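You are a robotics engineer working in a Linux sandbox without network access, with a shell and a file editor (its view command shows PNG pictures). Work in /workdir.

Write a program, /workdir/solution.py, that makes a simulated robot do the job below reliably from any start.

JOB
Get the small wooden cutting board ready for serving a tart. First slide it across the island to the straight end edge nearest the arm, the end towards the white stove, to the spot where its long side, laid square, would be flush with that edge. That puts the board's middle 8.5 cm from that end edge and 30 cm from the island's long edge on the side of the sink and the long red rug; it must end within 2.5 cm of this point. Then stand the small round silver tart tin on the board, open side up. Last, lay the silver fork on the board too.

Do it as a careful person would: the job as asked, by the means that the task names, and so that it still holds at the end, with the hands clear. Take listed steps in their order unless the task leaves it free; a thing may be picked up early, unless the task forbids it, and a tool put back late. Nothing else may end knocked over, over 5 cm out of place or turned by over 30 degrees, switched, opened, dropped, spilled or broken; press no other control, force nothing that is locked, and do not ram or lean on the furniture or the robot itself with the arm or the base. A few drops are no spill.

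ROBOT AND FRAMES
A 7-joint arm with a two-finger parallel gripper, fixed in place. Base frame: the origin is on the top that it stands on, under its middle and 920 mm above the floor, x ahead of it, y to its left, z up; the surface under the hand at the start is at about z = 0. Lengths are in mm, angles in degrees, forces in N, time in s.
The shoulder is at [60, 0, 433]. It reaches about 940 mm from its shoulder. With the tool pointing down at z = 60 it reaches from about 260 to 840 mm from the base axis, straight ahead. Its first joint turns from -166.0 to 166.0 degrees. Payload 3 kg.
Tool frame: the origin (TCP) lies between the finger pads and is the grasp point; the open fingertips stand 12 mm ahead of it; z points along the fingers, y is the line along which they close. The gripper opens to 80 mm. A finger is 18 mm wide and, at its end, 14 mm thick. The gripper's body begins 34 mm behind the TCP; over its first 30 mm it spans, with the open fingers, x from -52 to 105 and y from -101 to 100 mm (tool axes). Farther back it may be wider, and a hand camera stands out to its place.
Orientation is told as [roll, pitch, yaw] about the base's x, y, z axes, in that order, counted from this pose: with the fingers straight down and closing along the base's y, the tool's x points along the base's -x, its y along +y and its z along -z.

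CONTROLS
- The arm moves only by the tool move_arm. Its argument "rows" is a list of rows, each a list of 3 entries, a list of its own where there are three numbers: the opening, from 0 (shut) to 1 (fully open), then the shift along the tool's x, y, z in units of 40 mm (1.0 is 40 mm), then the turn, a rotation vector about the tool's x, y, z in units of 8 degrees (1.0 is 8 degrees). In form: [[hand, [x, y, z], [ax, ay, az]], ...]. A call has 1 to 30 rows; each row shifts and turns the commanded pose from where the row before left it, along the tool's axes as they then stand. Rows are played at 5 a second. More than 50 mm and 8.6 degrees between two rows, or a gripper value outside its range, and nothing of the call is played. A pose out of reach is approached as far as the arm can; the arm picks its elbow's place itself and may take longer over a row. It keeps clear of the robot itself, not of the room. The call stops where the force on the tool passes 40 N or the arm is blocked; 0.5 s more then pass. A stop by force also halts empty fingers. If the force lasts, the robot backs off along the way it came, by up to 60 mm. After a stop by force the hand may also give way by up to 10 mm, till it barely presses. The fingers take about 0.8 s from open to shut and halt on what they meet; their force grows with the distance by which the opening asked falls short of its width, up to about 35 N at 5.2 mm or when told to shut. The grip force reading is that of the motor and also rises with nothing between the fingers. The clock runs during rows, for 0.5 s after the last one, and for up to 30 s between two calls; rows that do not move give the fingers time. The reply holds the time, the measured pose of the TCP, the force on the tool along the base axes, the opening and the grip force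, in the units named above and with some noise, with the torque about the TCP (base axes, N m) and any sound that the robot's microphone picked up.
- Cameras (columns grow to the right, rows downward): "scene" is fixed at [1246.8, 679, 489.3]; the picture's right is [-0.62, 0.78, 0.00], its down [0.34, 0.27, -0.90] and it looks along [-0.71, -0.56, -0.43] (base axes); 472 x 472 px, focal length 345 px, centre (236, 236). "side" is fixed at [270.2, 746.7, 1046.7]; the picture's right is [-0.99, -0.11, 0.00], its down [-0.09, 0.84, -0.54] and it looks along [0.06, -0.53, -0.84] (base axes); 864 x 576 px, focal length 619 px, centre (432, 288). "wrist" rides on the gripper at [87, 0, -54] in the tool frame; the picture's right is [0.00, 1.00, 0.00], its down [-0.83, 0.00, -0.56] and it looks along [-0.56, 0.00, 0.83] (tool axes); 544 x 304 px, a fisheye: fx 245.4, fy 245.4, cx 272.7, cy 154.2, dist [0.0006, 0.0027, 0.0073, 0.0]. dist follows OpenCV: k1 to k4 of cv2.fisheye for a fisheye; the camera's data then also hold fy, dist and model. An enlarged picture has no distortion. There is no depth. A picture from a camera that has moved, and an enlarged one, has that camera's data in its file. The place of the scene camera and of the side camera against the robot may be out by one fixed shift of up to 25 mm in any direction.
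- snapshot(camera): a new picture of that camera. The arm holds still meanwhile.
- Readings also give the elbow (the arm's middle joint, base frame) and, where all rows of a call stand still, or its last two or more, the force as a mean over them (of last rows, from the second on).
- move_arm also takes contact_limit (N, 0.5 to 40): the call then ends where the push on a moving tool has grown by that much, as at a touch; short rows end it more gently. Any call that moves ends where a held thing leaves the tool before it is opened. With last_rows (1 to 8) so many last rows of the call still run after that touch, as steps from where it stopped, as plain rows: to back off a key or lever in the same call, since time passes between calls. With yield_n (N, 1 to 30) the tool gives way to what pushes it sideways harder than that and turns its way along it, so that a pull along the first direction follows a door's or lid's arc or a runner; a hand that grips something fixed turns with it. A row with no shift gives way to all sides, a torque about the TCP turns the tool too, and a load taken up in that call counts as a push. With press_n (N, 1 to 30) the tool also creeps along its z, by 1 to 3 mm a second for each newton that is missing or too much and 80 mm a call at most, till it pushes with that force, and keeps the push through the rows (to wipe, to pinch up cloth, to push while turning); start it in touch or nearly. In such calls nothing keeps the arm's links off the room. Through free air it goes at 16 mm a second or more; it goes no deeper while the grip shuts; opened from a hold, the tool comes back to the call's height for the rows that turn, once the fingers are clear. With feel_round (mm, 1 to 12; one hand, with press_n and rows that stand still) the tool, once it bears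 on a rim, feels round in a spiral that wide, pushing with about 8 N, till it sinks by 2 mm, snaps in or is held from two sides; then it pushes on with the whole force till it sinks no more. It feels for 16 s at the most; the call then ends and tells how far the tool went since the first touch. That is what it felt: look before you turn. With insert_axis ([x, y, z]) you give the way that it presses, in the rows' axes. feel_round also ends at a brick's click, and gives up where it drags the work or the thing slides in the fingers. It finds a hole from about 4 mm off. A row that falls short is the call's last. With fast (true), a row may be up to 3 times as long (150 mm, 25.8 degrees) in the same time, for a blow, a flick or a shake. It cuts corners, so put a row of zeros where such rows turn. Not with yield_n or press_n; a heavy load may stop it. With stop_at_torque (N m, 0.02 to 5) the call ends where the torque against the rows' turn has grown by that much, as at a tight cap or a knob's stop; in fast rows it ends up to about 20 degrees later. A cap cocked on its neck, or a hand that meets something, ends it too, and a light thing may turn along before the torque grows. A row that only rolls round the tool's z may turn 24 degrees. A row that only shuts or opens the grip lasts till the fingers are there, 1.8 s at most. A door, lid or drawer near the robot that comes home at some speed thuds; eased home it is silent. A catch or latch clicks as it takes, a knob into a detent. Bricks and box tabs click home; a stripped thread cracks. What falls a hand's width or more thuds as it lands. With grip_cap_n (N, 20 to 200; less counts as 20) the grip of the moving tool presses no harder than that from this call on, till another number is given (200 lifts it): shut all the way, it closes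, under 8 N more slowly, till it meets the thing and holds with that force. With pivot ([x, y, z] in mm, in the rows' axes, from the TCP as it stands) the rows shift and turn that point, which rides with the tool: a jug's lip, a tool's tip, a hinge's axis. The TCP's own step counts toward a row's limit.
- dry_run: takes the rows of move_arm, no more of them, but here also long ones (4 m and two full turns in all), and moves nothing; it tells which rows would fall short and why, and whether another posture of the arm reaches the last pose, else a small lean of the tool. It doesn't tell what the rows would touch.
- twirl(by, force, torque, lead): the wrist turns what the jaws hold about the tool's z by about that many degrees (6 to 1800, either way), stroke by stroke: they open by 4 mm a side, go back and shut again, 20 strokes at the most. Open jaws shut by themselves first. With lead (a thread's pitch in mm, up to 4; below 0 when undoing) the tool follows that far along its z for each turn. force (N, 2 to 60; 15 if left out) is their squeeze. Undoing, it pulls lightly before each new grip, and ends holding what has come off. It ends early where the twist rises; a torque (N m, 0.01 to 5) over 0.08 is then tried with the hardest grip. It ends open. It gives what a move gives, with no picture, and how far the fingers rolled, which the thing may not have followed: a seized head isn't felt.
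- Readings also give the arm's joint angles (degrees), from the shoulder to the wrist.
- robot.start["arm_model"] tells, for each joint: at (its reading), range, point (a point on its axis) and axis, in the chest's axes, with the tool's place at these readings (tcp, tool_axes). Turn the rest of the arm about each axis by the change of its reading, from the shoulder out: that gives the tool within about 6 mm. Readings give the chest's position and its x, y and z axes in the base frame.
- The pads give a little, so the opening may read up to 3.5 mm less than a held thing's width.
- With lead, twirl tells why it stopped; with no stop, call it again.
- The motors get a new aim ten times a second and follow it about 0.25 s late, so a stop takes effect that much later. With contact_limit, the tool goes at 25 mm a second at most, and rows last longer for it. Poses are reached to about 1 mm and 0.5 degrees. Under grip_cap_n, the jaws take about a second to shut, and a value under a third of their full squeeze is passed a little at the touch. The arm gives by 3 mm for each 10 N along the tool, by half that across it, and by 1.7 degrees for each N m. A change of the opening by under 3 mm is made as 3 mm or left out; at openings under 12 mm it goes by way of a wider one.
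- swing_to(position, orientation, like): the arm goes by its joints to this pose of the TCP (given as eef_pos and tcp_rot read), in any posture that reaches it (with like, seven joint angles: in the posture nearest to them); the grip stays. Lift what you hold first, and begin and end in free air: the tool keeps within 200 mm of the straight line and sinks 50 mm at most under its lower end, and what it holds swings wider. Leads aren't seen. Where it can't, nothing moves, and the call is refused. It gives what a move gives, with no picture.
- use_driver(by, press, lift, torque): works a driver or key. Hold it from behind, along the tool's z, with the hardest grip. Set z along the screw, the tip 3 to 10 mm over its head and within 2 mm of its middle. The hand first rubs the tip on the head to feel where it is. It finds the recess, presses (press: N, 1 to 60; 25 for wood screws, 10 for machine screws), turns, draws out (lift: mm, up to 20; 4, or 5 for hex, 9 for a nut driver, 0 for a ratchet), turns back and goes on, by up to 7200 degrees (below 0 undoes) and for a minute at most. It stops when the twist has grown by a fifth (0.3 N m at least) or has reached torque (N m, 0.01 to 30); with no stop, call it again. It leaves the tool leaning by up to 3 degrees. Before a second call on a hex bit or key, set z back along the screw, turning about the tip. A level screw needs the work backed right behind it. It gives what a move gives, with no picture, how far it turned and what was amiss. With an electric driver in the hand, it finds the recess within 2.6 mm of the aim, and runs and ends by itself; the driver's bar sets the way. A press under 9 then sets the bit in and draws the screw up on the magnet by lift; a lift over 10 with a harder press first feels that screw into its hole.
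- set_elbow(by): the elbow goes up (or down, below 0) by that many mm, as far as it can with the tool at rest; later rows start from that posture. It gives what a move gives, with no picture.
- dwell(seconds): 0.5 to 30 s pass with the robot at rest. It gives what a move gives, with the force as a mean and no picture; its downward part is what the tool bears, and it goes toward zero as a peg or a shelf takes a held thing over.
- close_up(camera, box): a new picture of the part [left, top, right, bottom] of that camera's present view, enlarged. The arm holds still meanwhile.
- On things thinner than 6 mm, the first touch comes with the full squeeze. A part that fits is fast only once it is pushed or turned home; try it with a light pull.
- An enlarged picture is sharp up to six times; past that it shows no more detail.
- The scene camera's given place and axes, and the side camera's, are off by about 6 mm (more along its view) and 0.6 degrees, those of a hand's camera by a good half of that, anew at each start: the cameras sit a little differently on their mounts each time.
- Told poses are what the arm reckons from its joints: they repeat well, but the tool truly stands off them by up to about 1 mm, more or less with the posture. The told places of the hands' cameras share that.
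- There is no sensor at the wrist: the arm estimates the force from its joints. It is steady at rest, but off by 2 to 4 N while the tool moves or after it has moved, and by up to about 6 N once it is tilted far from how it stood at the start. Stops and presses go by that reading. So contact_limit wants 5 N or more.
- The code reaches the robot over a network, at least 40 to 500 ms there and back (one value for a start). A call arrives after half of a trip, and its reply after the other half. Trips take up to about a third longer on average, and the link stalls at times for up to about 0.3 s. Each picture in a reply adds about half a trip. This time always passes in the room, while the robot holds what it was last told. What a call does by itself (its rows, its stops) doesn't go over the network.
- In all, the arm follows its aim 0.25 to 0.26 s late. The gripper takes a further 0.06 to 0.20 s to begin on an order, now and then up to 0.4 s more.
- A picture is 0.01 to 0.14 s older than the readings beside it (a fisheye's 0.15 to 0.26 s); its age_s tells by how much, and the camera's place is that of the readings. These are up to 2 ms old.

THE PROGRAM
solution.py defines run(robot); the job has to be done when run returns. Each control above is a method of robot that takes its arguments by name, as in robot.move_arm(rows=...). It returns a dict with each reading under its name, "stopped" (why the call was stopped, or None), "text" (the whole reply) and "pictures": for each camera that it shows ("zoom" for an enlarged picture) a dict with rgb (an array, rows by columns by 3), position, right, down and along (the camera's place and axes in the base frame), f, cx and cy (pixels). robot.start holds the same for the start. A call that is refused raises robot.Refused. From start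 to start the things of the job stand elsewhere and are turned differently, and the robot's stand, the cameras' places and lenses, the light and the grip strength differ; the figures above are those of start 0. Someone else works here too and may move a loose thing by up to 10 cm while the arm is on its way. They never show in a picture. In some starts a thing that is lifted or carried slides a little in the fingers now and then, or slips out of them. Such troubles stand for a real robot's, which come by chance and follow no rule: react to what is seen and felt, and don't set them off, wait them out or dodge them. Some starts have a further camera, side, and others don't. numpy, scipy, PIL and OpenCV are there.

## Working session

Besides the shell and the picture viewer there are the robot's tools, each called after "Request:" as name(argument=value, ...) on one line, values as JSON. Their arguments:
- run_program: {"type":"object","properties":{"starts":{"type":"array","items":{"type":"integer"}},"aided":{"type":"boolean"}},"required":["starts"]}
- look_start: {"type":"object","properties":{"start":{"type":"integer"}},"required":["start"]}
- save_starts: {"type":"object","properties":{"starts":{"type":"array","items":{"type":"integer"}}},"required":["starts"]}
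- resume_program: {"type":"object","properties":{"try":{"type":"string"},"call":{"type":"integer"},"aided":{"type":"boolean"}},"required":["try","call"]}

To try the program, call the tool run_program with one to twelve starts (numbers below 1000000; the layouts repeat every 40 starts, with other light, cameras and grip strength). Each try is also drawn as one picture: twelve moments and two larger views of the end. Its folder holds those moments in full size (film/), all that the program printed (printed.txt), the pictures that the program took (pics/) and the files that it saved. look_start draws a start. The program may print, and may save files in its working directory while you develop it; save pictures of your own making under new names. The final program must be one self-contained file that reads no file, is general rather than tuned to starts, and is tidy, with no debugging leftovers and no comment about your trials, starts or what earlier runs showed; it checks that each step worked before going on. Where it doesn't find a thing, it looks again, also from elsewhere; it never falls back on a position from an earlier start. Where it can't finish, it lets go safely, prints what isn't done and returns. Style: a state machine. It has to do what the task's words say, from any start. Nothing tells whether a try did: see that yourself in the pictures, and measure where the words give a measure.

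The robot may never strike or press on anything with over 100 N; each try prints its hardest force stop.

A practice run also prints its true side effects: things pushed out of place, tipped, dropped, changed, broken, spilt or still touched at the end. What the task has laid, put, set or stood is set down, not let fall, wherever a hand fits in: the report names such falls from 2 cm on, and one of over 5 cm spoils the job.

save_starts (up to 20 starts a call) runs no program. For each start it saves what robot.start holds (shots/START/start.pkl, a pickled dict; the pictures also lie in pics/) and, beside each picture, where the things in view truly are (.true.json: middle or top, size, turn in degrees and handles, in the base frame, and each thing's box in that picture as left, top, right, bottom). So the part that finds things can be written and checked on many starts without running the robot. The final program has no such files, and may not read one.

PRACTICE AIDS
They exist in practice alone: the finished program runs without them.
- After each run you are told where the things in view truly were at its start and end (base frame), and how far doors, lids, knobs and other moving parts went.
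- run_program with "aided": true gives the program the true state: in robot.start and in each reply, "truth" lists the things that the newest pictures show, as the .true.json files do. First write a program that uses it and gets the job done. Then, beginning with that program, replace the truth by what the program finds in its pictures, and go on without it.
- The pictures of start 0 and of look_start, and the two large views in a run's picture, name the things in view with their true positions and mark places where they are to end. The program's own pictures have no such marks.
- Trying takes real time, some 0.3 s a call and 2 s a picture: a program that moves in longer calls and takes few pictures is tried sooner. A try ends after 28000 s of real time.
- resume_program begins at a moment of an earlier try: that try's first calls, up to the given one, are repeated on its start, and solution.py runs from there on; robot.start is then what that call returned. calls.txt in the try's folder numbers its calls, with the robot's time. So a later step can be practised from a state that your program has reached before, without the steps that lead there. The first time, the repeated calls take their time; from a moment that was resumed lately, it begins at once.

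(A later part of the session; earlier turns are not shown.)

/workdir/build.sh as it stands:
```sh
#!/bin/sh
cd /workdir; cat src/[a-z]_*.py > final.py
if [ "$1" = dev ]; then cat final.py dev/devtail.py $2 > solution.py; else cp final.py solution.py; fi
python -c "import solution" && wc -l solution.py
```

View /workdir/dev/seq020_24.png

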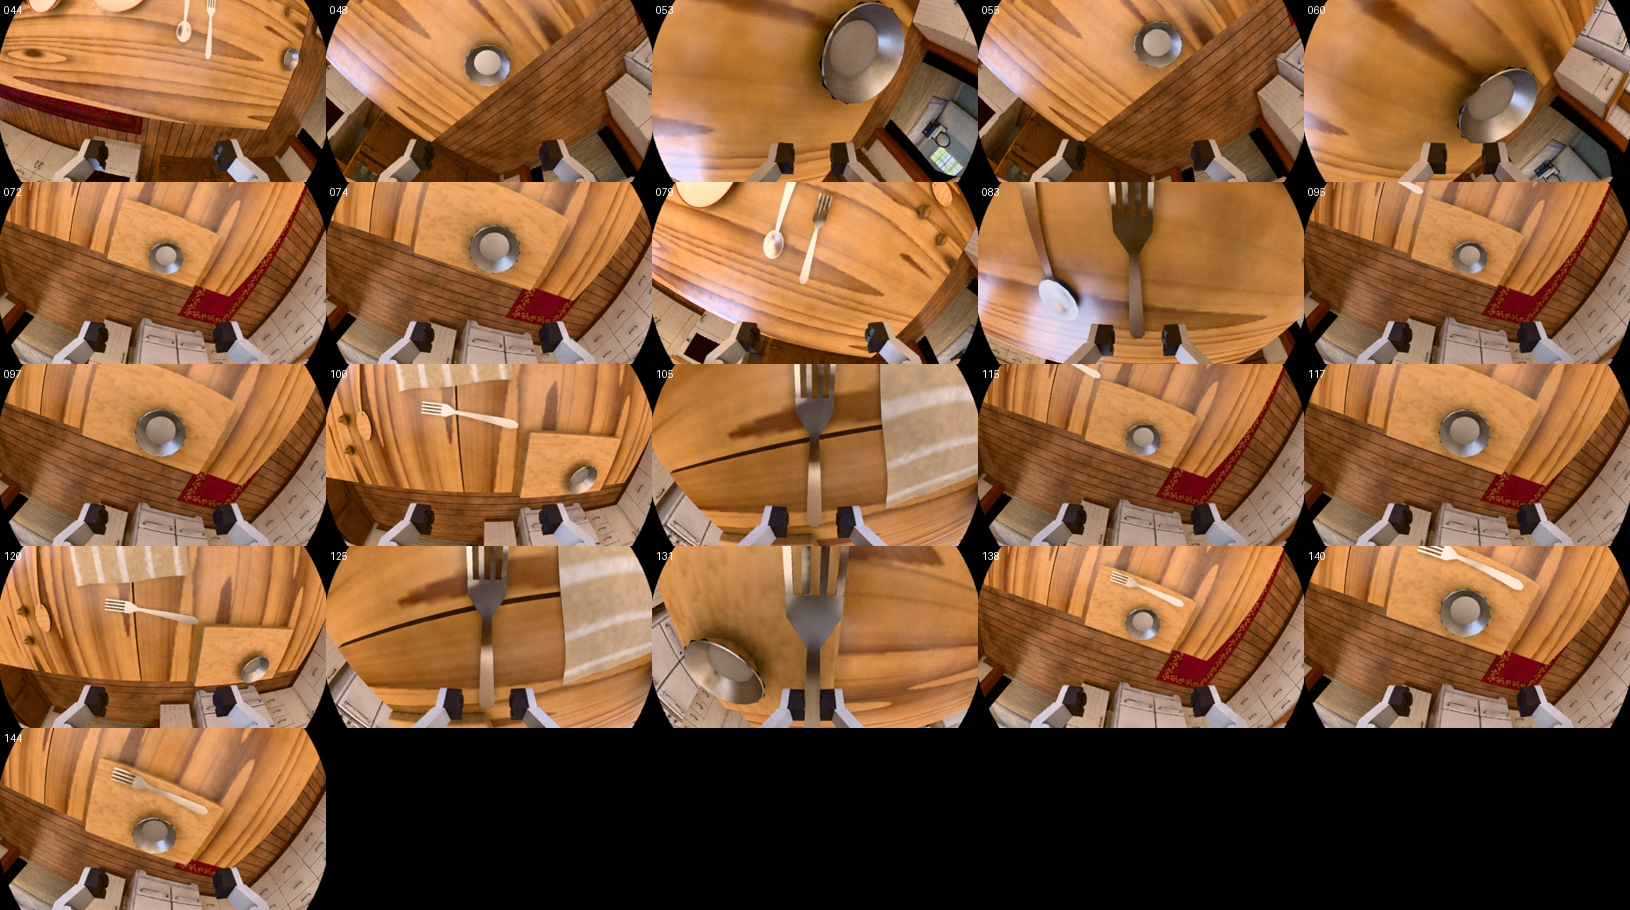

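Request:
run_program(starts=[30,31,32,33,34,35,36,37,38,39], aided=false)

```text
start 30: the program ran to its end; ended at 681 s after 416 calls; force stops 0; side effects: none; picture: runs/021_start30/film.png
truly, at the start (base frame, mm): bread board middle [182.0, 390.0, 11.0], turned -45.0 degrees; island end top [389.0, 92.0, 0.0], turned -45.0 degrees; tart tin middle [835.0, -36.0, 12.0], turned 117.0 degrees; silver fork middle [887.0, -135.0, 5.0], turned 42.0 degrees; dish cloth middle [469.0, 170.0, 1.0], its own corners [[304.0, 161.0, 1.0], [472.0, 8.0, 1.0], [627.0, 177.0, 1.0], [459.0, 330.0, 1.0]], 100% lying open; wooden spoon middle [672.0, 64.0, 4.0], turned 40.0 degrees; walnut middle [789.0, 65.0, 13.0], turned -52.0 degrees; walnut middle [591.0, -119.0, 13.0], turned -58.0 degrees
truly, at the end (base frame, mm): bread board middle [469.0, 572.0, 11.0], turned -45.0 degrees; island end top [389.0, 92.0, 0.0], turned -45.0 degrees; tart tin middle [449.0, 614.0, 34.0], turned -172.0 degrees; silver fork middle [887.0, -135.0, 5.0], turned 42.0 degrees; silver soup spoon middle [707.0, -212.0, 4.0], turned -40.0 degrees; walnut middle [789.0, 65.0, 13.0], turned -52.0 degrees; walnut middle [867.0, 115.0, 13.0], turned -46.0 degrees; walnut middle [591.0, -119.0, 13.0], turned -58.0 degrees; wooden spoon middle [672.0, 64.0, 4.0], turned 40.0 degrees; cake plate middle [539.0, -313.0, 17.0], turned -45.0 degrees; cake plate middle [539.0, -312.0, 10.0], turned -45.0 degrees
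truly, parts that move: top island drawer slides from 0 (shut) to 390 (open) mm: 0 at the start, 0 to 0 on the way, 0 at the end; second island drawer slides from 0 (shut) to 390 (open) mm: 0 at the start, 0 to 0 on the way, 0 at the end
Not done: lay the fork on the board.

start 31: the program ran to its end; ended at 186 s after 96 calls; force stops 0; side effects: none; picture: runs/021_start31/film.png
truly, at the start (base frame, mm): bread board middle [49.0, 380.0, 11.0], turned -45.0 degrees; island end top [354.0, 127.0, 0.0], turned -45.0 degrees; tart tin middle [730.0, -12.0, 12.0], turned -153.0 degrees; silver fork middle [899.0, -70.0, 5.0], turned 33.0 degrees; dish cloth middle [434.0, 206.0, 1.0], its own corners [[268.0, 196.0, 1.0], [436.0, 44.0, 1.0], [591.0, 212.0, 1.0], [423.0, 365.0, 1.0]], 100% lying open; wooden spoon middle [636.0, 99.0, 4.0], turned 40.0 degrees; walnut middle [556.0, -84.0, 13.0], turned -58.0 degrees; walnut middle [754.0, 101.0, 13.0], turned -52.0 degrees
truly, at the end (base frame, mm): bread board middle [432.0, 602.0, 11.0], turned -46.0 degrees; island end top [354.0, 127.0, 0.0], turned -45.0 degrees; tart tin middle [420.0, 649.0, 34.0], turned -103.0 degrees; silver fork middle [395.0, 566.0, 27.0], turned 134.0 degrees; dish cloth middle [434.0, 206.0, 1.0], its own corners [[268.0, 196.0, 1.0], [436.0, 44.0, 1.0], [591.0, 212.0, 1.0], [423.0, 365.0, 1.0]], 100% lying open
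truly, parts that move: second island drawer slides from 0 (shut) to 390 (open) mm: 0 at the start, 0 to 0 on the way, 0 at the end
The job is done.

start 32: the program ran to its end; ended at 182 s after 95 calls; force stops 0; side effects: none; picture: runs/021_start32/film.png
truly, at the start (base frame, mm): bread board middle [230.0, 460.0, 11.0], turned -45.0 degrees; island end top [354.0, 127.0, 0.0], turned -45.0 degrees; tart tin middle [759.0, -35.0, 12.0], turned -50.0 degrees; silver fork middle [705.0, -114.0, 5.0], turned -44.0 degrees; dish cloth middle [434.0, 205.0, 1.0], its own corners [[268.0, 196.0, 1.0], [436.0, 43.0, 1.0], [592.0, 212.0, 1.0], [424.0, 365.0, 1.0]], 100% lying open
truly, at the end (base frame, mm): bread board middle [433.0, 602.0, 11.0], turned -45.0 degrees; island end top [354.0, 127.0, 0.0], turned -45.0 degrees; tart tin middle [415.0, 645.0, 34.0], turned 10.0 degrees; silver fork middle [397.0, 565.0, 27.0], turned 134.0 degrees; dish cloth middle [434.0, 205.0, 1.0], its own corners [[268.0, 196.0, 1.0], [436.0, 43.0, 1.0], [592.0, 212.0, 1.0], [424.0, 365.0, 1.0]], 100% lying open
truly, parts that move: second island drawer slides from 0 (shut) to 390 (open) mm: 0 at the start, 0 to 0 on the way, 0 at the end
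The job is done.

start 33: the program ran to its end; ended at 216 s after 111 calls; force stops 0; side effects: none; picture: runs/021_start33/film.png
truly, at the start (base frame, mm): bread board middle [235.0, 489.0, 11.0], turned -45.0 degrees; island end top [354.0, 127.0, 0.0], turned -45.0 degrees; tart tin middle [809.0, -92.0, 12.0], turned -70.0 degrees; silver fork middle [890.0, 25.0, 5.0], turned -52.0 degrees; dish cloth middle [434.0, 206.0, 1.0], its own corners [[268.0, 196.0, 1.0], [436.0, 44.0, 1.0], [591.0, 212.0, 1.0], [423.0, 365.0, 1.0]], 100% lying open; wooden spoon middle [636.0, 99.0, 4.0], turned 40.0 degrees; walnut middle [754.0, 101.0, 13.0], turned -52.0 degrees; walnut middle [831.0, 151.0, 13.0], turned -46.0 degrees
truly, at the end (base frame, mm): bread board middle [432.0, 602.0, 11.0], turned -47.0 degrees; island end top [354.0, 127.0, 0.0], turned -45.0 degrees; tart tin middle [411.0, 650.0, 34.0], turned 12.0 degrees; silver fork middle [401.0, 543.0, 27.0], turned -47.0 degrees; dish cloth middle [434.0, 206.0, 1.0], its own corners [[268.0, 196.0, 1.0], [436.0, 44.0, 1.0], [591.0, 212.0, 1.0], [423.0, 365.0, 1.0]], 100% lying open
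truly, parts that move: top island drawer slides from 0 (shut) to 390 (open) mm: 0 at the start, 0 to 0 on the way, 0 at the end; second island drawer slides from 0 (shut) to 390 (open) mm: 0 at the start, 0 to 0 on the way, 0 at the end
The job is done.

start 34: the program ran to its end; ended at 161 s after 84 calls; force stops 0; side effects: none; picture: runs/021_start34/film.png
truly, at the start (base frame, mm): bread board middle [194.0, 541.0, 11.0], turned -45.0 degrees; island end top [354.0, 127.0, 0.0], turned -45.0 degrees; tart tin middle [779.0, -10.0, 12.0], turned 67.0 degrees; silver fork middle [680.0, -80.0, 5.0], turned 125.0 degrees; dish cloth middle [434.0, 206.0, 1.0], its own corners [[268.0, 196.0, 1.0], [436.0, 44.0, 1.0], [591.0, 212.0, 1.0], [423.0, 365.0, 1.0]], 100% lying open; wooden spoon middle [636.0, 99.0, 4.0], turned 40.0 degrees; walnut middle [556.0, -84.0, 13.0], turned -58.0 degrees; walnut middle [754.0, 101.0, 13.0], turned -52.0 degrees; walnut middle [831.0, 151.0, 13.0], turned -46.0 degrees
truly, at the end (base frame, mm): bread board middle [433.0, 607.0, 11.0], turned -44.0 degrees; island end top [354.0, 127.0, 0.0], turned -45.0 degrees; tart tin middle [416.0, 650.0, 34.0], turned 124.0 degrees; silver fork middle [386.0, 563.0, 27.0], turned -44.0 degrees; dish cloth middle [434.0, 206.0, 1.0], its own corners [[268.0, 196.0, 1.0], [436.0, 44.0, 1.0], [591.0, 212.0, 1.0], [423.0, 365.0, 1.0]], 100% lying open
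truly, parts that move: second island drawer slides from 0 (shut) to 390 (open) mm: 0 at the start, 0 to 0 on the way, 0 at the end
The job is done.

start 35: the program ran to its end; ended at 240 s after 116 calls; force stops 2, the hardest at 40 N; side effects: none; picture: runs/021_start35/film.png
truly, at the start (base frame, mm): bread board middle [363.0, 308.0, 11.0], turned -90.0 degrees; island end top [190.0, -210.0, 0.0], turned -90.0 degrees; tart tin middle [573.0, -684.0, 12.0], turned -137.0 degrees; silver fork middle [260.0, -640.0, 5.0], turned -94.0 degrees; dish cloth middle [302.0, -212.0, 1.0], its own corners [[178.0, -101.0, 1.0], [189.0, -328.0, 1.0], [418.0, -318.0, 1.0], [407.0, -92.0, 1.0]], 100% lying open; wooden spoon middle [370.0, -430.0, 4.0], turned -5.0 degrees
truly, at the end (base frame, mm): bread board middle [584.0, 78.0, 11.0], turned -84.0 degrees; island end top [190.0, -210.0, 0.0], turned -90.0 degrees; tart tin middle [597.0, 118.0, 34.0], turned -80.0 degrees; silver fork middle [532.0, 69.0, 27.0], turned 96.0 degrees; dish cloth middle [302.0, -212.0, 1.0], its own corners [[178.0, -101.0, 1.0], [189.0, -328.0, 1.0], [418.0, -318.0, 1.0], [407.0, -92.0, 1.0]], 100% lying open
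truly, parts that move: second island drawer slides from 0 (shut) to 390 (open) mm: 0 at the start, 0 to 0 on the way, 0 at the end
The job is done.

start 36: the program ran to its end; ended at 208 s after 114 calls; force stops 1, the hardest at 44 N; side effects: none; picture: runs/021_start36/film.png
truly, at the start (base frame, mm): bread board middle [99.0, 379.0, 11.0], turned -45.0 degrees; island end top [389.0, 92.0, 0.0], turned -45.0 degrees; tart tin middle [854.0, -56.0, 12.0], turned -171.0 degrees; silver fork middle [813.0, -183.0, 5.0], turned 137.0 degrees; wooden spoon middle [672.0, 64.0, 4.0], turned 40.0 degrees; dish cloth middle [469.0, 170.0, 1.0], its own corners [[304.0, 161.0, 1.0], [472.0, 8.0, 1.0], [627.0, 177.0, 1.0], [459.0, 330.0, 1.0]], 100% lying open; walnut middle [591.0, -119.0, 13.0], turned -58.0 degrees; walnut middle [789.0, 65.0, 13.0], turned -52.0 degrees; walnut middle [867.0, 115.0, 13.0], turned -46.0 degrees; silver soup spoon middle [707.0, -212.0, 4.0], turned -40.0 degrees; cake plate middle [539.0, -313.0, 17.0], turned -45.0 degrees; cake plate middle [539.0, -312.0, 10.0], turned -45.0 degrees
truly, at the end (base frame, mm): bread board middle [468.0, 570.0, 11.0], turned -44.0 degrees; island end top [389.0, 92.0, 0.0], turned -45.0 degrees; tart tin middle [451.0, 610.0, 34.0], turned -110.0 degrees; silver fork middle [408.0, 541.0, 27.0], turned -45.0 degrees; dish cloth middle [469.0, 170.0, 1.0], its own corners [[304.0, 161.0, 1.0], [472.0, 8.0, 1.0], [627.0, 177.0, 1.0], [459.0, 330.0, 1.0]], 100% lying open
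truly, parts that move: second island drawer slides from 0 (shut) to 390 (open) mm: 0 at the start, 0 to 0 on the way, 0 at the end
The job is done.

start 37: the program ran to its end; ended at 251 s after 121 calls; force stops 1, the hardest at 46 N; side effects: none; picture: runs/021_start37/film.png
truly, at the start (base frame, mm): bread board middle [315.0, 540.0, 11.0], turned -45.0 degrees; island end top [354.0, 57.0, 0.0], turned -45.0 degrees; tart tin middle [923.0, -68.0, 12.0], turned 176.0 degrees; silver fork middle [733.0, -232.0, 5.0], turned -45.0 degrees; dish cloth middle [434.0, 135.0, 1.0], its own corners [[268.0, 125.0, 1.0], [436.0, -27.0, 1.0], [592.0, 141.0, 1.0], [424.0, 294.0, 1.0]], 100% lying open; wooden spoon middle [636.0, 28.0, 4.0], turned 40.0 degrees; walnut middle [556.0, -155.0, 13.0], turned -58.0 degrees; walnut middle [754.0, 30.0, 13.0], turned -52.0 degrees
truly, at the end (base frame, mm): bread board middle [427.0, 539.0, 11.0], turned -38.0 degrees; island end top [354.0, 57.0, 0.0], turned -45.0 degrees; tart tin middle [400.0, 580.0, 34.0], turned -110.0 degrees; silver fork middle [398.0, 494.0, 27.0], turned 143.0 degrees; dish cloth middle [434.0, 135.0, 1.0], its own corners [[268.0, 125.0, 1.0], [436.0, -27.0, 1.0], [592.0, 141.0, 1.0], [424.0, 294.0, 1.0]], 100% lying open
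The job is done.

start 38: the program ran to its end; ended at 225 s after 124 calls; force stops 3, the hardest at 40 N; side effects: none; picture: runs/021_start38/film.png
truly, at the start (base frame, mm): bread board middle [317.0, 157.0, 11.0], turned -90.0 degrees; island end top [290.0, -110.0, 0.0], turned -90.0 degrees; tart tin middle [652.0, -579.0, 12.0], turned 6.0 degrees; silver fork middle [360.0, -540.0, 5.0], turned -94.0 degrees; dish cloth middle [402.0, -112.0, 1.0], its own corners [[278.0, -1.0, 1.0], [289.0, -228.0, 1.0], [518.0, -218.0, 1.0], [507.0, 8.0, 1.0]], 100% lying open; wooden spoon middle [470.0, -330.0, 4.0], turned -5.0 degrees; walnut middle [554.0, -412.0, 13.0], turned -97.0 degrees; walnut middle [284.0, -403.0, 13.0], turned -103.0 degrees; walnut middle [644.0, -432.0, 13.0], turned -91.0 degrees
truly, at the end (base frame, mm): bread board middle [682.0, 169.0, 11.0], turned -91.0 degrees; island end top [290.0, -110.0, 0.0], turned -90.0 degrees; tart tin middle [699.0, 215.0, 34.0], turned 71.0 degrees; silver fork middle [630.0, 170.0, 27.0], turned 88.0 degrees; dish cloth middle [402.0, -112.0, 1.0], its own corners [[278.0, -1.0, 1.0], [289.0, -228.0, 1.0], [518.0, -218.0, 1.0], [507.0, 8.0, 1.0]], 100% lying open
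truly, parts that move: top island drawer slides from 0 (shut) to 390 (open) mm: 0 at the start, 0 to 0 on the way, 0 at the end; second island drawer slides from 0 (shut) to 390 (open) mm: 0 at the start, 0 to 0 on the way, 0 at the end
The job is done.

start 39: the program ran to its end; ended at 157 s after 84 calls; force stops 0; side effects: none; picture: runs/021_start39/film.png
truly, at the start (base frame, mm): bread board middle [158.0, 496.0, 11.0], turned -45.0 degrees; island end top [354.0, 127.0, 0.0], turned -45.0 degrees; tart tin middle [716.0, -6.0, 12.0], turned -22.0 degrees; silver fork middle [831.0, -135.0, 5.0], turned -132.0 degrees; dish cloth middle [434.0, 205.0, 1.0], its own corners [[268.0, 196.0, 1.0], [436.0, 43.0, 1.0], [592.0, 212.0, 1.0], [424.0, 365.0, 1.0]], 100% lying open; wooden spoon middle [636.0, 99.0, 4.0], turned 40.0 degrees; walnut middle [556.0, -84.0, 13.0], turned -58.0 degrees; walnut middle [754.0, 101.0, 13.0], turned -52.0 degrees; walnut middle [831.0, 150.0, 13.0], turned -46.0 degrees
truly, at the end (base frame, mm): bread board middle [434.0, 606.0, 11.0], turned -44.0 degrees; island end top [354.0, 127.0, 0.0], turned -45.0 degrees; tart tin middle [415.0, 654.0, 34.0], turned 34.0 degrees; silver fork middle [384.0, 568.0, 27.0], turned -44.0 degrees; dish cloth middle [434.0, 205.0, 1.0], its own corners [[268.0, 196.0, 1.0], [436.0, 43.0, 1.0], [592.0, 212.0, 1.0], [424.0, 365.0, 1.0]], 100% lying open
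truly, parts that move: top island drawer slides from 0 (shut) to 390 (open) mm: 0 at the start, 0 to 0 on the way, 0 at the end; second island drawer slides from 0 (shut) to 390 (open) mm: 0 at the start, 0 to 0 on the way, 0 at the end
The job is done.
```

```bash
cd /workdir && for s in 30 31 32 33 34 35 36 37 38 39; do echo -n "$s: "; awk '{m["move_arm"]="m";m["snapshot"]="S";m["dry_run"]=" D";m["close_up"]="Z";m["swing_to"]="w"; printf "%s", m[$4]} END{print ""}' runs/021_start$s/calls.txt | cut -c1-600; done; cat dev/devtail.py; cat dev/summ.py; cat dev/trace.py
```

```text
30: mmSmSmSmSmSmSmS DmmSmmmmmS DmmSmmmmmSmSmSmSmSmSmSZ DmSmm DmmmSmmmmmmSmSZmSZ DmSmSZ DmSmmmmmSZ DmSmmmmmSZ DmSmmmmmSZ DmSmmmmmSZ DmSmmmmmSZ DmSmmmmmSZ DmSmmmmmSZ DmSmmmmmSZ DmSmmmmmSZ DmSmmmmmSZ DmSmmmmmSZ DmSmmmmmSZ DmSmmmmmSZ DmSmmmmmSZ DmSmmmmmSZ DmSmmmmmSZ D DmSmmmmmSZ D DmSmmmmmSZ D DmSmmmmmSZ D DmSmmmmmSZ D D DmSmmmmmSZ D D DmSmmmmmSZ D D DmSmmmmmSZ D D DmSmmmmmSZ D D D DmSmmmmmSZ D D D DmSmmmmmSZ D D D D D DmSmmmmmSZ D D D D D DmSmmmmmSZ D D D D D DmSmmmmmSZ D D D D D DmSmmmmmSZm
31: mmSmSmSmSmSmSmS DmmSmmmmmS DmmSmmmmmSmSmSmSmSmSmSZ DmSmm DmmmSmmmmmmmmSmSZmmSZ DmSmm DmmmSmmmmmSmSZmSZ
32: mmwSmSmSmwSmSmSmS DmmSmmmmmS DmmSmmmmmSmSmSmSmSmSmSZ DmSmm DmmmSmmmmmmSmSZmSZ DmSmm DmmmSmmmmmSmSZmSZ
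33: mmSmSmSmSmSmSmS DmmSmmmmmS DmmSmmmmmS DmmSmmmmmSmSmSmSmSmSmmSZ DmSmSZ DmSmm DmmmSmmmmmmSmSZmmSZ DmSmm DmmmSmmmmmSmSZmSZ
34: mmSmSmSmSmSmSmS DmmmSmmmmmSmSmSmSmSmSmmSZ DmSmm DmmmSmmmmmmSmSZmSZ DmSmm DmmSmmmmmSmSZmSZ
35: mmwSmSmSmwSmmSmSmS DmmSmmmmS DmmSmmmmS DmmSmmmmmS DmmSmmmmmSmSmSmSmSmSmSZ DmSmm DmmmSmmmmmmSmSZmmwSZ DmSmm DmmSmmmmmwSmSZmSZ
36: mmSmSmSmSmSmSmS DmmSmmwSmS DmmSmmmmmS DmmSmmmmmS DmmSmmmmmSmSmSmSmSmSmSZ DmSmm DmmmSmmmmmmmSmSZmSZ DmSmm DmmmSmmmmmSmSZmSZ
37: mmSmSmSmSmSmSmS DmmSmmmmmS DmmSmmmmmS DmmSmmmmS DmmSmmmmmS DmmSmmmmmSmSmSmSmSmSmSZ DmSmm DmmmSmmmmmmSmSZmSZ DmSmm DmmSmmmmmSmSZmSZ
38: mmSmSmSmwSmSmSmS DmmSmmmmS DmmSmmmmS DmmSmmmmmS DmmSmmmmmS DmmSmmmmmSmSmSmSmSmSmmSZ DmSmm DmmmSmmmmmmmSmSZmmSZ DmSmm DmmSmmmmmSmSZmSZ
39: mmSmSmSmSmSmSmS DmmSmmmmmSmSmSmSmSmSmSZ DmSmm DmmmSmmmmmmSmSZmmSZ DmSmm DmmmSmmmmmSmSZmSZ


# ======================= development only =======================
import pickle as _pk, time as _time
import builtins as _b
_out = []
def print(*a, end='\n'):
    _out.append(' '.join(map(str, a)) + end)
    if str(a[0]).startswith(('The job', 'Not done', 'Refused', 'Can')): _b.print(*a)
    if str(a[0]).startswith('Can'):
        import traceback; _out.append(traceback.format_exc())
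class _Log:
    def __init__(s, robot): s._r = robot; s.start = robot.start; s.Refused = robot.Refused; s.log = [('start', {}, {k: v for k, v in robot.start.items() if k != 'pictures'})]; s.truth = {}; s.note(robot.start); s.t = 0; s.n = 0
    def note(s, x):
        for t in x.get('truth', []) or []: s.truth[t['name']] = t
    def __getattr__(s, name):
        def call(**k):
            x = getattr(s._r, name)(**k); s.note(x); s.t = x.get('t', s.t); s.n += 1
            s.log.append((name, k, x))
            if name == 'swing_to': print('      swing ->', np.round(x['joint angles']).tolist(), 'miss', (np.array(x['eef_pos']) - k['position']).round(1), 't', x['t'], x['stopped'])
            if name == 'dry_run':
                if 'every row is in reach' not in x['text']: print('      dry:', x['text'][:230].replace('\n', ' '))
            elif x.get('stopped') or 'short' in x['text'] or 'sound' in x['text'] or 'heard' in x['text']:
                if not ('contact_limit' in k and 'as much as was asked' in str(x.get('stopped'))): print('      #%d %s stopped: %s | z %.1f F %s gap %s %s' % (s.n, name, str(x.get('stopped'))[:110], x['eef_pos'][2], x['wrist_force'], x['finger_gap'], [l for l in x['text'].split('\n') if 'short' in l or 'sound' in l or 'heard' in l]))
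            return x
        return call
_NAMES = {id(BOARD): 'bread board', id(TIN): 'tart tin', id(FORK): 'silver fork'}
def _err(job, outline, p):
    if p is None: return 'None'
    t = job.robot.truth.get(_NAMES[id(outline)]); g = job.goal.from_base(p.point).round().astype(int).tolist()
    s = '%s s%.2f at %s yaw %.0f' % (_NAMES[id(outline)], p.score, g, wrap(p.yaw - job.goal.yaw))
    if any(p.lean): s += ' LEAN %.0f' % np.hypot(*p.lean)
    if t: s += ' ERR %.1f / %.1f (tilt %s)' % (level_distance(p.point, t['centre']), wrap(p.yaw - t['yaw'], outline.period) if outline.period else 0, t.get('tilt'))
    return s
def _wrap(cls, name, after):
    f = getattr(cls, name)
    def g(self, *a, **k):
        r = f(self, *a, **k); after(self, r, *a, **k); return r
    setattr(cls, name, g)
def _state(name):
    f = getattr(Job, name)
    def g(self):
        print('%s #%d t=%.0f' % (name.upper(), self.robot.n, self.robot.t)); r = f(self)
        if name == 'survey' and self.goal is not None:
            I = self.robot.truth.get('island end'); print('   mount', self.arm.mount.round(1), 'wood %.2f' % self.heights.least_wood, 'goal', self.goal.point.round(), round(self.goal.yaw, 1), end=' ')
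            print('ERR', Place(Place(np.array(I['top']), I['yaw']).to_base(-280.7, 393.9), I['yaw']).from_base(self.goal.point).round(1) if I else '')
        return r
    setattr(Job, name, g)
for _s in State:
    if _s is not State.END: _state(_s.name.lower())
_wrap(Job, 'board_in', lambda j, r, *a, **k: print('   board_in', _err(j, BOARD, r)))
_wrap(Job, 'examine', lambda j, r, th, *a: print('   examine', _err(j, th.outline, r), a[1]))
_wrap(Job, 'go_on', lambda j, r, ok, p: ok or print('   NOT AS EXPECTED; go on', r))
_wrap(Heights, 'barest_way', lambda h, r, *a: print('   via', [h.goal.from_base(p)[:2].round().tolist() for p in r]))
def _ch(j, r, options, way_for):
    if r is None: print('   choose None'); return
    c = [c for c, o in options if o is r][0]; p = r.take.at(j.places[j.thing]) if isinstance(r, Grip) else r[0] if isinstance(r, tuple) else j.grip.hold.at(r)
    print('   choose cost %.1f (best %.1f)' % (c, min(c for c, _ in options)), 'att', p.attitude().round(), 'strain %.1f' % p.strain(), 'gripcost %.1f' % r.cost if isinstance(r, Grip) else j.board.from_base((r[0] if isinstance(r, tuple) else r).point).round())
_wrap(Job, 'choose', _ch)
_wrap(Arm, 'feel', lambda a, r, *x, **k: print('   feel %.1f' % r, 'q', np.round(a.reading['joint angles']).astype(int).tolist()))
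_wrap(Arm, 'grip', lambda a, r, o: print('   grip', o, 'gap', a.gap, 'force', a.reading['gripper_force']))
_wrap(Arm, 'move', lambda a, r, way, **k: r or print('   MOVE FAILED', a.pose.point.round(), way[-1].point.round(), a.reading['joint angles']))
def run(robot):
    log = _Log(robot); job = Job(log)
    try: job.run()
    except Exception:
        import traceback; print(traceback.format_exc()); _b.print('CRASH')
    finally:
        print('end t=%.0f calls %d' % (log.t, log.n))
        open('dev.txt', 'w').write(''.join(_out))
        _pk.dump((log.log, job.arm.mount, job.goal and (job.goal.point, job.goal.yaw)), open('log.pkl', 'wb'))
import sys,glob,re,collections
for d in sorted(glob.glob('/workdir/runs/%s_*'%sys.argv[1]),key=lambda s:int(s.split('start')[1])):
    try: t=open(d+'/dev.txt').read()
    except: print(d,'no dev.txt'); continue
    c=collections.Counter(re.findall(r'^([A-Z_]+) #',t,re.M))
    f=lambda p:[float(x) for x in re.findall(p,t)]
    print(d.split('/')[-1],' '.join('%s%d'%(k[:2]+k.split('_')[-1][0].lower(),v) for k,v in c.items()),'| slips',t.count('held thing left'),'veto',t.count('NOT AS'),'none',len(re.findall(r'(examine|board_in|choose) None',t)),'dry',t.count('dry:'),'movefail',t.count('MOVE FAILED')-t.count('held thing left'),'otherstops',len([l for l in t.split('\n') if 'stopped:' in l and 'held thing' not in l]),
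      '| maxcost',max(f(r'choose cost (\S+)') or [0]),'maxerr',max(f(r'ERR ([\d.]+) /') or [0]),'minscore',[min(f(n+r' s([\d.]+)') or [0]) for n in ('board','tin','fork')],*re.findall(r'ERR (\[.*\])',t)[:1],t.strip().split('\n')[-2][:40],t.strip().split('\n')[-1])
import sys,pickle,numpy as np
d,name=sys.argv[1:3]; lo,hi=(int(x) for x in sys.argv[3:5])
L,m,g=pickle.load(open(d+'/log.pkl','rb'))
for i,(n,k,x) in enumerate(L):
    if lo<=i<=hi and n!='dry_run':
        t=[t for t in x.get('truth',[]) if t['name']==name]; t=t and (t[0]['centre'],t[0]['yaw'],t[0].get('tilt'))
        if 'eef_pos' not in x: print(i,n,t); continue
        print(i,len(k.get('rows',[])),*['%s=%s'%(a[:5],b) for a,b in k.items() if a not in('rows','camera')],'t',x.get('t'),np.round(x['eef_pos'],1).tolist(),np.round(x['tcp_rot']).astype(int).tolist(),'F',x['wrist_force'],'gap',x['finger_gap'],t or '', *[l for l in x['text'].split('\n') if 'hear' in l or 'sound' in l])
```

View /workdir/runs/021_start30/film.png

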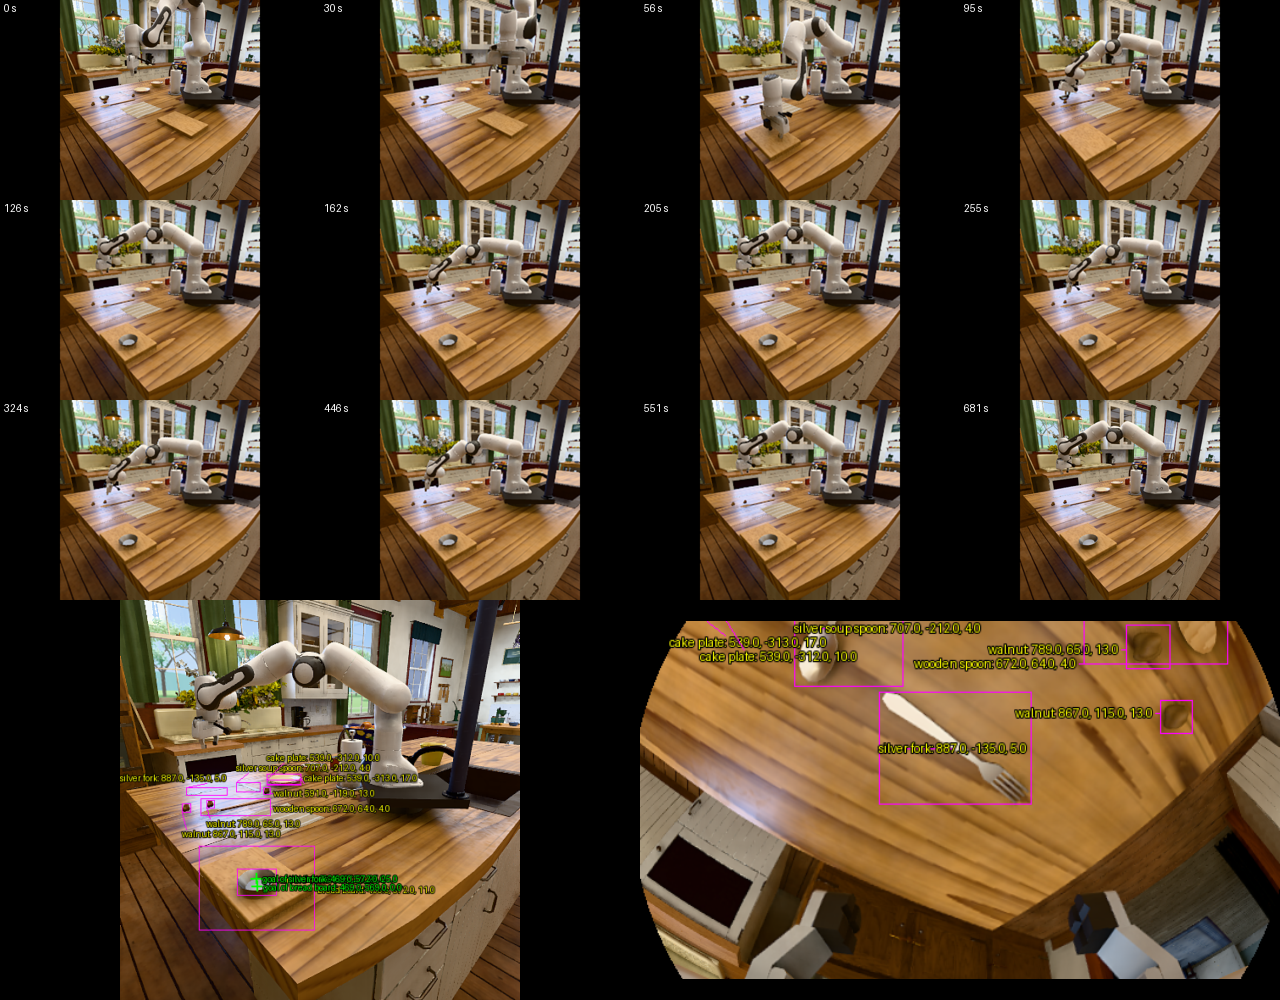

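```bash
cd /workdir && cp final.py dev/final_run021.py && ./build.sh dev
```

```text
1257 solution.py
```

Request:
run_program(starts=[30,35,36,37,38], aided=true)

```text
start 30: the program ran to its end; ended at 680 s after 417 calls; force stops 0; side effects: none; picture: runs/022_start30/film.png
truly, at the start (base frame, mm): bread board middle [182.0, 390.0, 11.0], turned -45.0 degrees; island end top [389.0, 92.0, 0.0], turned -45.0 degrees; tart tin middle [835.0, -36.0, 12.0], turned 117.0 degrees; silver fork middle [887.0, -135.0, 5.0], turned 42.0 degrees; dish cloth middle [469.0, 170.0, 1.0], its own corners [[304.0, 161.0, 1.0], [472.0, 8.0, 1.0], [627.0, 177.0, 1.0], [459.0, 330.0, 1.0]], 100% lying open; wooden spoon middle [672.0, 64.0, 4.0], turned 40.0 degrees; walnut middle [789.0, 65.0, 13.0], turned -52.0 degrees; walnut middle [591.0, -119.0, 13.0], turned -58.0 degrees
truly, at the end (base frame, mm): bread board middle [470.0, 571.0, 11.0], turned -45.0 degrees; island end top [389.0, 92.0, 0.0], turned -45.0 degrees; tart tin middle [451.0, 613.0, 34.0], turned -178.0 degrees; silver fork middle [887.0, -135.0, 5.0], turned 42.0 degrees; silver soup spoon middle [707.0, -212.0, 4.0], turned -40.0 degrees; walnut middle [789.0, 65.0, 13.0], turned -52.0 degrees; walnut middle [867.0, 115.0, 13.0], turned -46.0 degrees; walnut middle [591.0, -119.0, 13.0], turned -58.0 degrees; wooden spoon middle [672.0, 64.0, 4.0], turned 40.0 degrees; cake plate middle [539.0, -313.0, 17.0], turned -45.0 degrees; cake plate middle [539.0, -312.0, 10.0], turned -45.0 degrees
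truly, parts that move: top island drawer slides from 0 (shut) to 390 (open) mm: 0 at the start, 0 to 0 on the way, 0 at the end; second island drawer slides from 0 (shut) to 390 (open) mm: 0 at the start, 0 to 0 on the way, 0 at the end
Not done: lay the fork on the board.

start 35: the program ran to its end; ended at 258 s after 128 calls; force stops 1, the hardest at 40 N; side effects: none; picture: runs/022_start35/film.png
truly, at the start (base frame, mm): bread board middle [363.0, 308.0, 11.0], turned -90.0 degrees; island end top [190.0, -210.0, 0.0], turned -90.0 degrees; tart tin middle [573.0, -684.0, 12.0], turned -137.0 degrees; silver fork middle [260.0, -640.0, 5.0], turned -94.0 degrees; dish cloth middle [302.0, -212.0, 1.0], its own corners [[178.0, -101.0, 1.0], [189.0, -328.0, 1.0], [418.0, -318.0, 1.0], [407.0, -92.0, 1.0]], 100% lying open; wooden spoon middle [370.0, -430.0, 4.0], turned -5.0 degrees
truly, at the end (base frame, mm): bread board middle [583.0, 79.0, 11.0], turned -86.0 degrees; island end top [190.0, -210.0, 0.0], turned -90.0 degrees; tart tin middle [599.0, 119.0, 34.0], turned -80.0 degrees; silver fork middle [531.0, 73.0, 27.0], turned 95.0 degrees; dish cloth middle [302.0, -212.0, 1.0], its own corners [[178.0, -101.0, 1.0], [189.0, -328.0, 1.0], [418.0, -318.0, 1.0], [407.0, -92.0, 1.0]], 100% lying open
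truly, parts that move: second island drawer slides from 0 (shut) to 390 (open) mm: 0 at the start, 0 to 0 on the way, 0 at the end
The job is done.

start 36: the program ran to its end; ended at 175 s after 94 calls; force stops 0; side effects: none; picture: runs/022_start36/film.png
truly, at the start (base frame, mm): bread board middle [99.0, 379.0, 11.0], turned -45.0 degrees; island end top [389.0, 92.0, 0.0], turned -45.0 degrees; tart tin middle [854.0, -56.0, 12.0], turned -171.0 degrees; silver fork middle [813.0, -183.0, 5.0], turned 137.0 degrees; wooden spoon middle [672.0, 64.0, 4.0], turned 40.0 degrees; dish cloth middle [469.0, 170.0, 1.0], its own corners [[304.0, 161.0, 1.0], [472.0, 8.0, 1.0], [627.0, 177.0, 1.0], [459.0, 330.0, 1.0]], 100% lying open; walnut middle [591.0, -119.0, 13.0], turned -58.0 degrees; walnut middle [789.0, 65.0, 13.0], turned -52.0 degrees; walnut middle [867.0, 115.0, 13.0], turned -46.0 degrees; silver soup spoon middle [707.0, -212.0, 4.0], turned -40.0 degrees; cake plate middle [539.0, -313.0, 17.0], turned -45.0 degrees; cake plate middle [539.0, -312.0, 10.0], turned -45.0 degrees
truly, at the end (base frame, mm): bread board middle [468.0, 568.0, 11.0], turned -44.0 degrees; island end top [389.0, 92.0, 0.0], turned -45.0 degrees; tart tin middle [448.0, 610.0, 34.0], turned -110.0 degrees; silver fork middle [428.0, 518.0, 27.0], turned -45.0 degrees; dish cloth middle [469.0, 170.0, 1.0], its own corners [[304.0, 161.0, 1.0], [472.0, 8.0, 1.0], [627.0, 177.0, 1.0], [459.0, 330.0, 1.0]], 100% lying open
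truly, parts that move: second island drawer slides from 0 (shut) to 390 (open) mm: 0 at the start, 0 to 0 on the way, 0 at the end
The job is done.

start 37: the program ran to its end; ended at 224 s after 106 calls; force stops 0; side effects: none; picture: runs/022_start37/film.png
truly, at the start (base frame, mm): bread board middle [315.0, 540.0, 11.0], turned -45.0 degrees; island end top [354.0, 57.0, 0.0], turned -45.0 degrees; tart tin middle [923.0, -68.0, 12.0], turned 176.0 degrees; silver fork middle [733.0, -232.0, 5.0], turned -45.0 degrees; dish cloth middle [434.0, 135.0, 1.0], its own corners [[268.0, 125.0, 1.0], [436.0, -27.0, 1.0], [592.0, 141.0, 1.0], [424.0, 294.0, 1.0]], 100% lying open; wooden spoon middle [636.0, 28.0, 4.0], turned 40.0 degrees; walnut middle [556.0, -155.0, 13.0], turned -58.0 degrees; walnut middle [754.0, 30.0, 13.0], turned -52.0 degrees
truly, at the end (base frame, mm): bread board middle [431.0, 536.0, 11.0], turned -41.0 degrees; island end top [354.0, 57.0, 0.0], turned -45.0 degrees; tart tin middle [402.0, 577.0, 34.0], turned -103.0 degrees; silver fork middle [398.0, 493.0, 27.0], turned 140.0 degrees; dish cloth middle [434.0, 135.0, 1.0], its own corners [[268.0, 125.0, 1.0], [436.0, -27.0, 1.0], [592.0, 141.0, 1.0], [424.0, 294.0, 1.0]], 100% lying open
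The job is done.

start 38: the program ran to its end; ended at 220 s after 123 calls; force stops 1, the hardest at 40 N; side effects: none; picture: runs/022_start38/film.png
truly, at the start (base frame, mm): bread board middle [317.0, 157.0, 11.0], turned -90.0 degrees; island end top [290.0, -110.0, 0.0], turned -90.0 degrees; tart tin middle [652.0, -579.0, 12.0], turned 6.0 degrees; silver fork middle [360.0, -540.0, 5.0], turned -94.0 degrees; dish cloth middle [402.0, -112.0, 1.0], its own corners [[278.0, -1.0, 1.0], [289.0, -228.0, 1.0], [518.0, -218.0, 1.0], [507.0, 8.0, 1.0]], 100% lying open; wooden spoon middle [470.0, -330.0, 4.0], turned -5.0 degrees; walnut middle [554.0, -412.0, 13.0], turned -97.0 degrees; walnut middle [284.0, -403.0, 13.0], turned -103.0 degrees; walnut middle [644.0, -432.0, 13.0], turned -91.0 degrees
truly, at the end (base frame, mm): bread board middle [683.0, 169.0, 11.0], turned -91.0 degrees; island end top [290.0, -110.0, 0.0], turned -90.0 degrees; tart tin middle [699.0, 211.0, 34.0], turned 76.0 degrees; silver fork middle [631.0, 168.0, 27.0], turned 89.0 degrees; dish cloth middle [402.0, -112.0, 1.0], its own corners [[278.0, -1.0, 1.0], [289.0, -228.0, 1.0], [518.0, -218.0, 1.0], [507.0, 8.0, 1.0]], 100% lying open
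truly, parts that move: top island drawer slides from 0 (shut) to 390 (open) mm: 0 at the start, 0 to 0 on the way, 0 at the end; second island drawer slides from 0 (shut) to 390 (open) mm: 0 at the start, 0 to 0 on the way, 0 at the end
The job is done.
```

```bash
cd /workdir && python dev/summ.py 022; sed -n '/examine silver fork/,$p' runs/022_start30/dev.txt | cut -c1-170 | head -70
```

```text
022_start30 SUs1 FIb5 SLb2 FIt34 PIu32 CAc1 SEd1 GIu1 | slips 0 veto 32 none 0 dry 38 movefail 0 otherstops 0 | maxcost 143.1 maxerr 6.0 minscore [0.75, 0.87, 0.74] [-1.1  2.2  0. ] Not done: lay the fork on the board. end t=680 calls 417
022_start35 SUs1 FIb8 SLb5 FIt5 PIu2 CAc2 SEd2 | slips 0 veto 0 none 0 dry 0 movefail 0 otherstops 1 | maxcost 3.2 maxerr 2.9 minscore [0.76, 0.88, 0.68] [0.6 1.6 0. ] The job is done. end t=256 calls 128
022_start36 SUs1 FIb5 SLb2 FIt5 PIu2 CAc2 SEd2 | slips 0 veto 0 none 0 dry 0 movefail 0 otherstops 0 | maxcost 4.0 maxerr 2.6 minscore [0.73, 0.82, 0.84] [0.7 0.1 0. ] The job is done. end t=173 calls 94
022_start37 SUs1 FIb6 SLb2 FIt6 PIu3 CAc3 SEd2 | slips 1 veto 0 none 0 dry 0 movefail 0 otherstops 0 | maxcost 11.3 maxerr 4.1 minscore [0.75, 0.9, 0.61] [-1.2  0.2  0. ] The job is done. end t=222 calls 106
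022_start38 SUs1 FIb7 SLb4 FIt6 PIu3 CAc2 SEd2 | slips 0 veto 1 none 0 dry 0 movefail 0 otherstops 1 | maxcost 4.5 maxerr 2.7 minscore [0.62, 0.84, 0.83] [-0.1  1.4  0. ] The job is done. end t=218 calls 123
   examine silver fork s0.74 at [790, -203, 13] yaw 83 LEAN 9 ERR 5.1 / -3.7 (tilt 0) 0
PICK_UP #72 t=126
   choose cost 23.0 (best 23.0) att [ 10. -19.  35.] strain 0.3 gripcost 21.5
   NOT AS EXPECTED; go on False
FIND_THING #75 t=132
   examine silver fork s0.75 at [789, -203, 13] yaw 83 LEAN 9 ERR 5.5 / -3.9 (tilt 0) 0
PICK_UP #78 t=135
   choose cost 23.0 (best 23.0) att [ 11. -19.  35.] strain 0.2 gripcost 21.5
   NOT AS EXPECTED; go on True
   feel -7.7 q [-18, 82, 11, 53, 3, 28, -45]
   grip 0 gap 0.0 force 33.3
   grip 30 gap 30.0 force 0.1
FIND_THING #85 t=150
   examine silver fork s0.74 at [789, -204, 13] yaw 83 LEAN 9 ERR 5.3 / -4.0 (tilt 0) 0
PICK_UP #88 t=153
   choose cost 30.9 (best 30.9) att [ 10. -19.  35.] strain 0.2 gripcost 21.5
   NOT AS EXPECTED; go on True
   feel -7.5 q [-18, 82, 11, 52, 3, 28, -45]
   grip 0 gap 0.0 force 32.0
   grip 30 gap 30.0 force 0.0
FIND_THING #95 t=168
   examine silver fork s0.74 at [789, -203, 14] yaw 83 LEAN 9 ERR 5.7 / -4.2 (tilt 0) 0
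PICK_UP #98 t=170
   choose cost 38.4 (best 38.4) att [ 10. -19.  34.] strain 0.1 gripcost 21.5
   NOT AS EXPECTED; go on True
   feel -7.0 q [-18, 81, 11, 53, 3, 28, -44]
   grip 0 gap 0.0 force 32.4
   grip 30 gap 30.0 force 0.0
FIND_THING #105 t=185
   examine silver fork s0.74 at [789, -203, 12] yaw 83 LEAN 8 ERR 5.2 / -3.7 (tilt 0) 0
PICK_UP #108 t=188
   choose cost 39.5 (best 39.5) att [ 10. -20.  34.] strain 19.6 gripcost 15.2
   NOT AS EXPECTED; go on True
   feel -7.1 q [-14, 93, 10, 31, 5, 38, -44]
   grip 0 gap 0.0 force 29.7
   grip 30 gap 30.0 force 0.0
FIND_THING #115 t=203
   examine silver fork s0.74 at [789, -204, 13] yaw 83 LEAN 8 ERR 5.4 / -3.9 (tilt 0) 0
PICK_UP #118 t=206
   choose cost 47.0 (best 47.0) att [ 10. -19.  33.] strain 19.5 gripcost 15.2
   NOT AS EXPECTED; go on True
   feel -7.7 q [-14, 92, 10, 34, 4, 36, -43]
   grip 0 gap 0.0 force 29.5
   grip 30 gap 30.0 force 0.1
FIND_THING #125 t=221
   examine silver fork s0.74 at [789, -203, 14] yaw 83 LEAN 9 ERR 5.8 / -4.2 (tilt 0) 0
PICK_UP #128 t=224
   choose cost 46.3 (best 46.3) att [ 10. -19.  34.] strain 0.1 gripcost 21.5
   NOT AS EXPECTED; go on True
   feel -7.4 q [-17, 81, 10, 53, 5, 28, -44]
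   grip 0 gap 0.0 force 33.2
   grip 30 gap 30.0 force 0.0
FIND_THING #135 t=239
   examine silver fork s0.75 at [789, -204, 14] yaw 83 LEAN 9 ERR 5.5 / -4.0 (tilt 0) 0
PICK_UP #138 t=242
   choose cost 54.7 (best 54.7) att [ 10. -19.  35.] strain 0.1 gripcost 21.5
   NOT AS EXPECTED; go on True
   feel -7.2 q [-17, 81, 9, 53, 7, 28, -46]
   grip 0 gap 0.0 force 33.1
   grip 30 gap 30.0 force 0.1
FIND_THING #145 t=257
   examine silver fork s0.74 at [789, -203, 14] yaw 83 LEAN 9 ERR 6.0 / -4.2 (tilt 0) 0
PICK_UP #148 t=260
   choose cost 54.1 (best 54.1) att [  9. -19.  33.] strain 19.3 gripcost 15.2
   NOT AS EXPECTED; go on True
   feel -7.0 q [-14, 91, 8, 34, 5, 37, -42]
   grip 0 gap 0.0 force 29.6
   grip 30 gap 30.0 force 0.0
FIND_THING #155 t=275
   examine silver fork s0.74 at [789, -203, 14] yaw 83 LEAN 9 ERR 5.6 / -4.1 (tilt 0) 0
```

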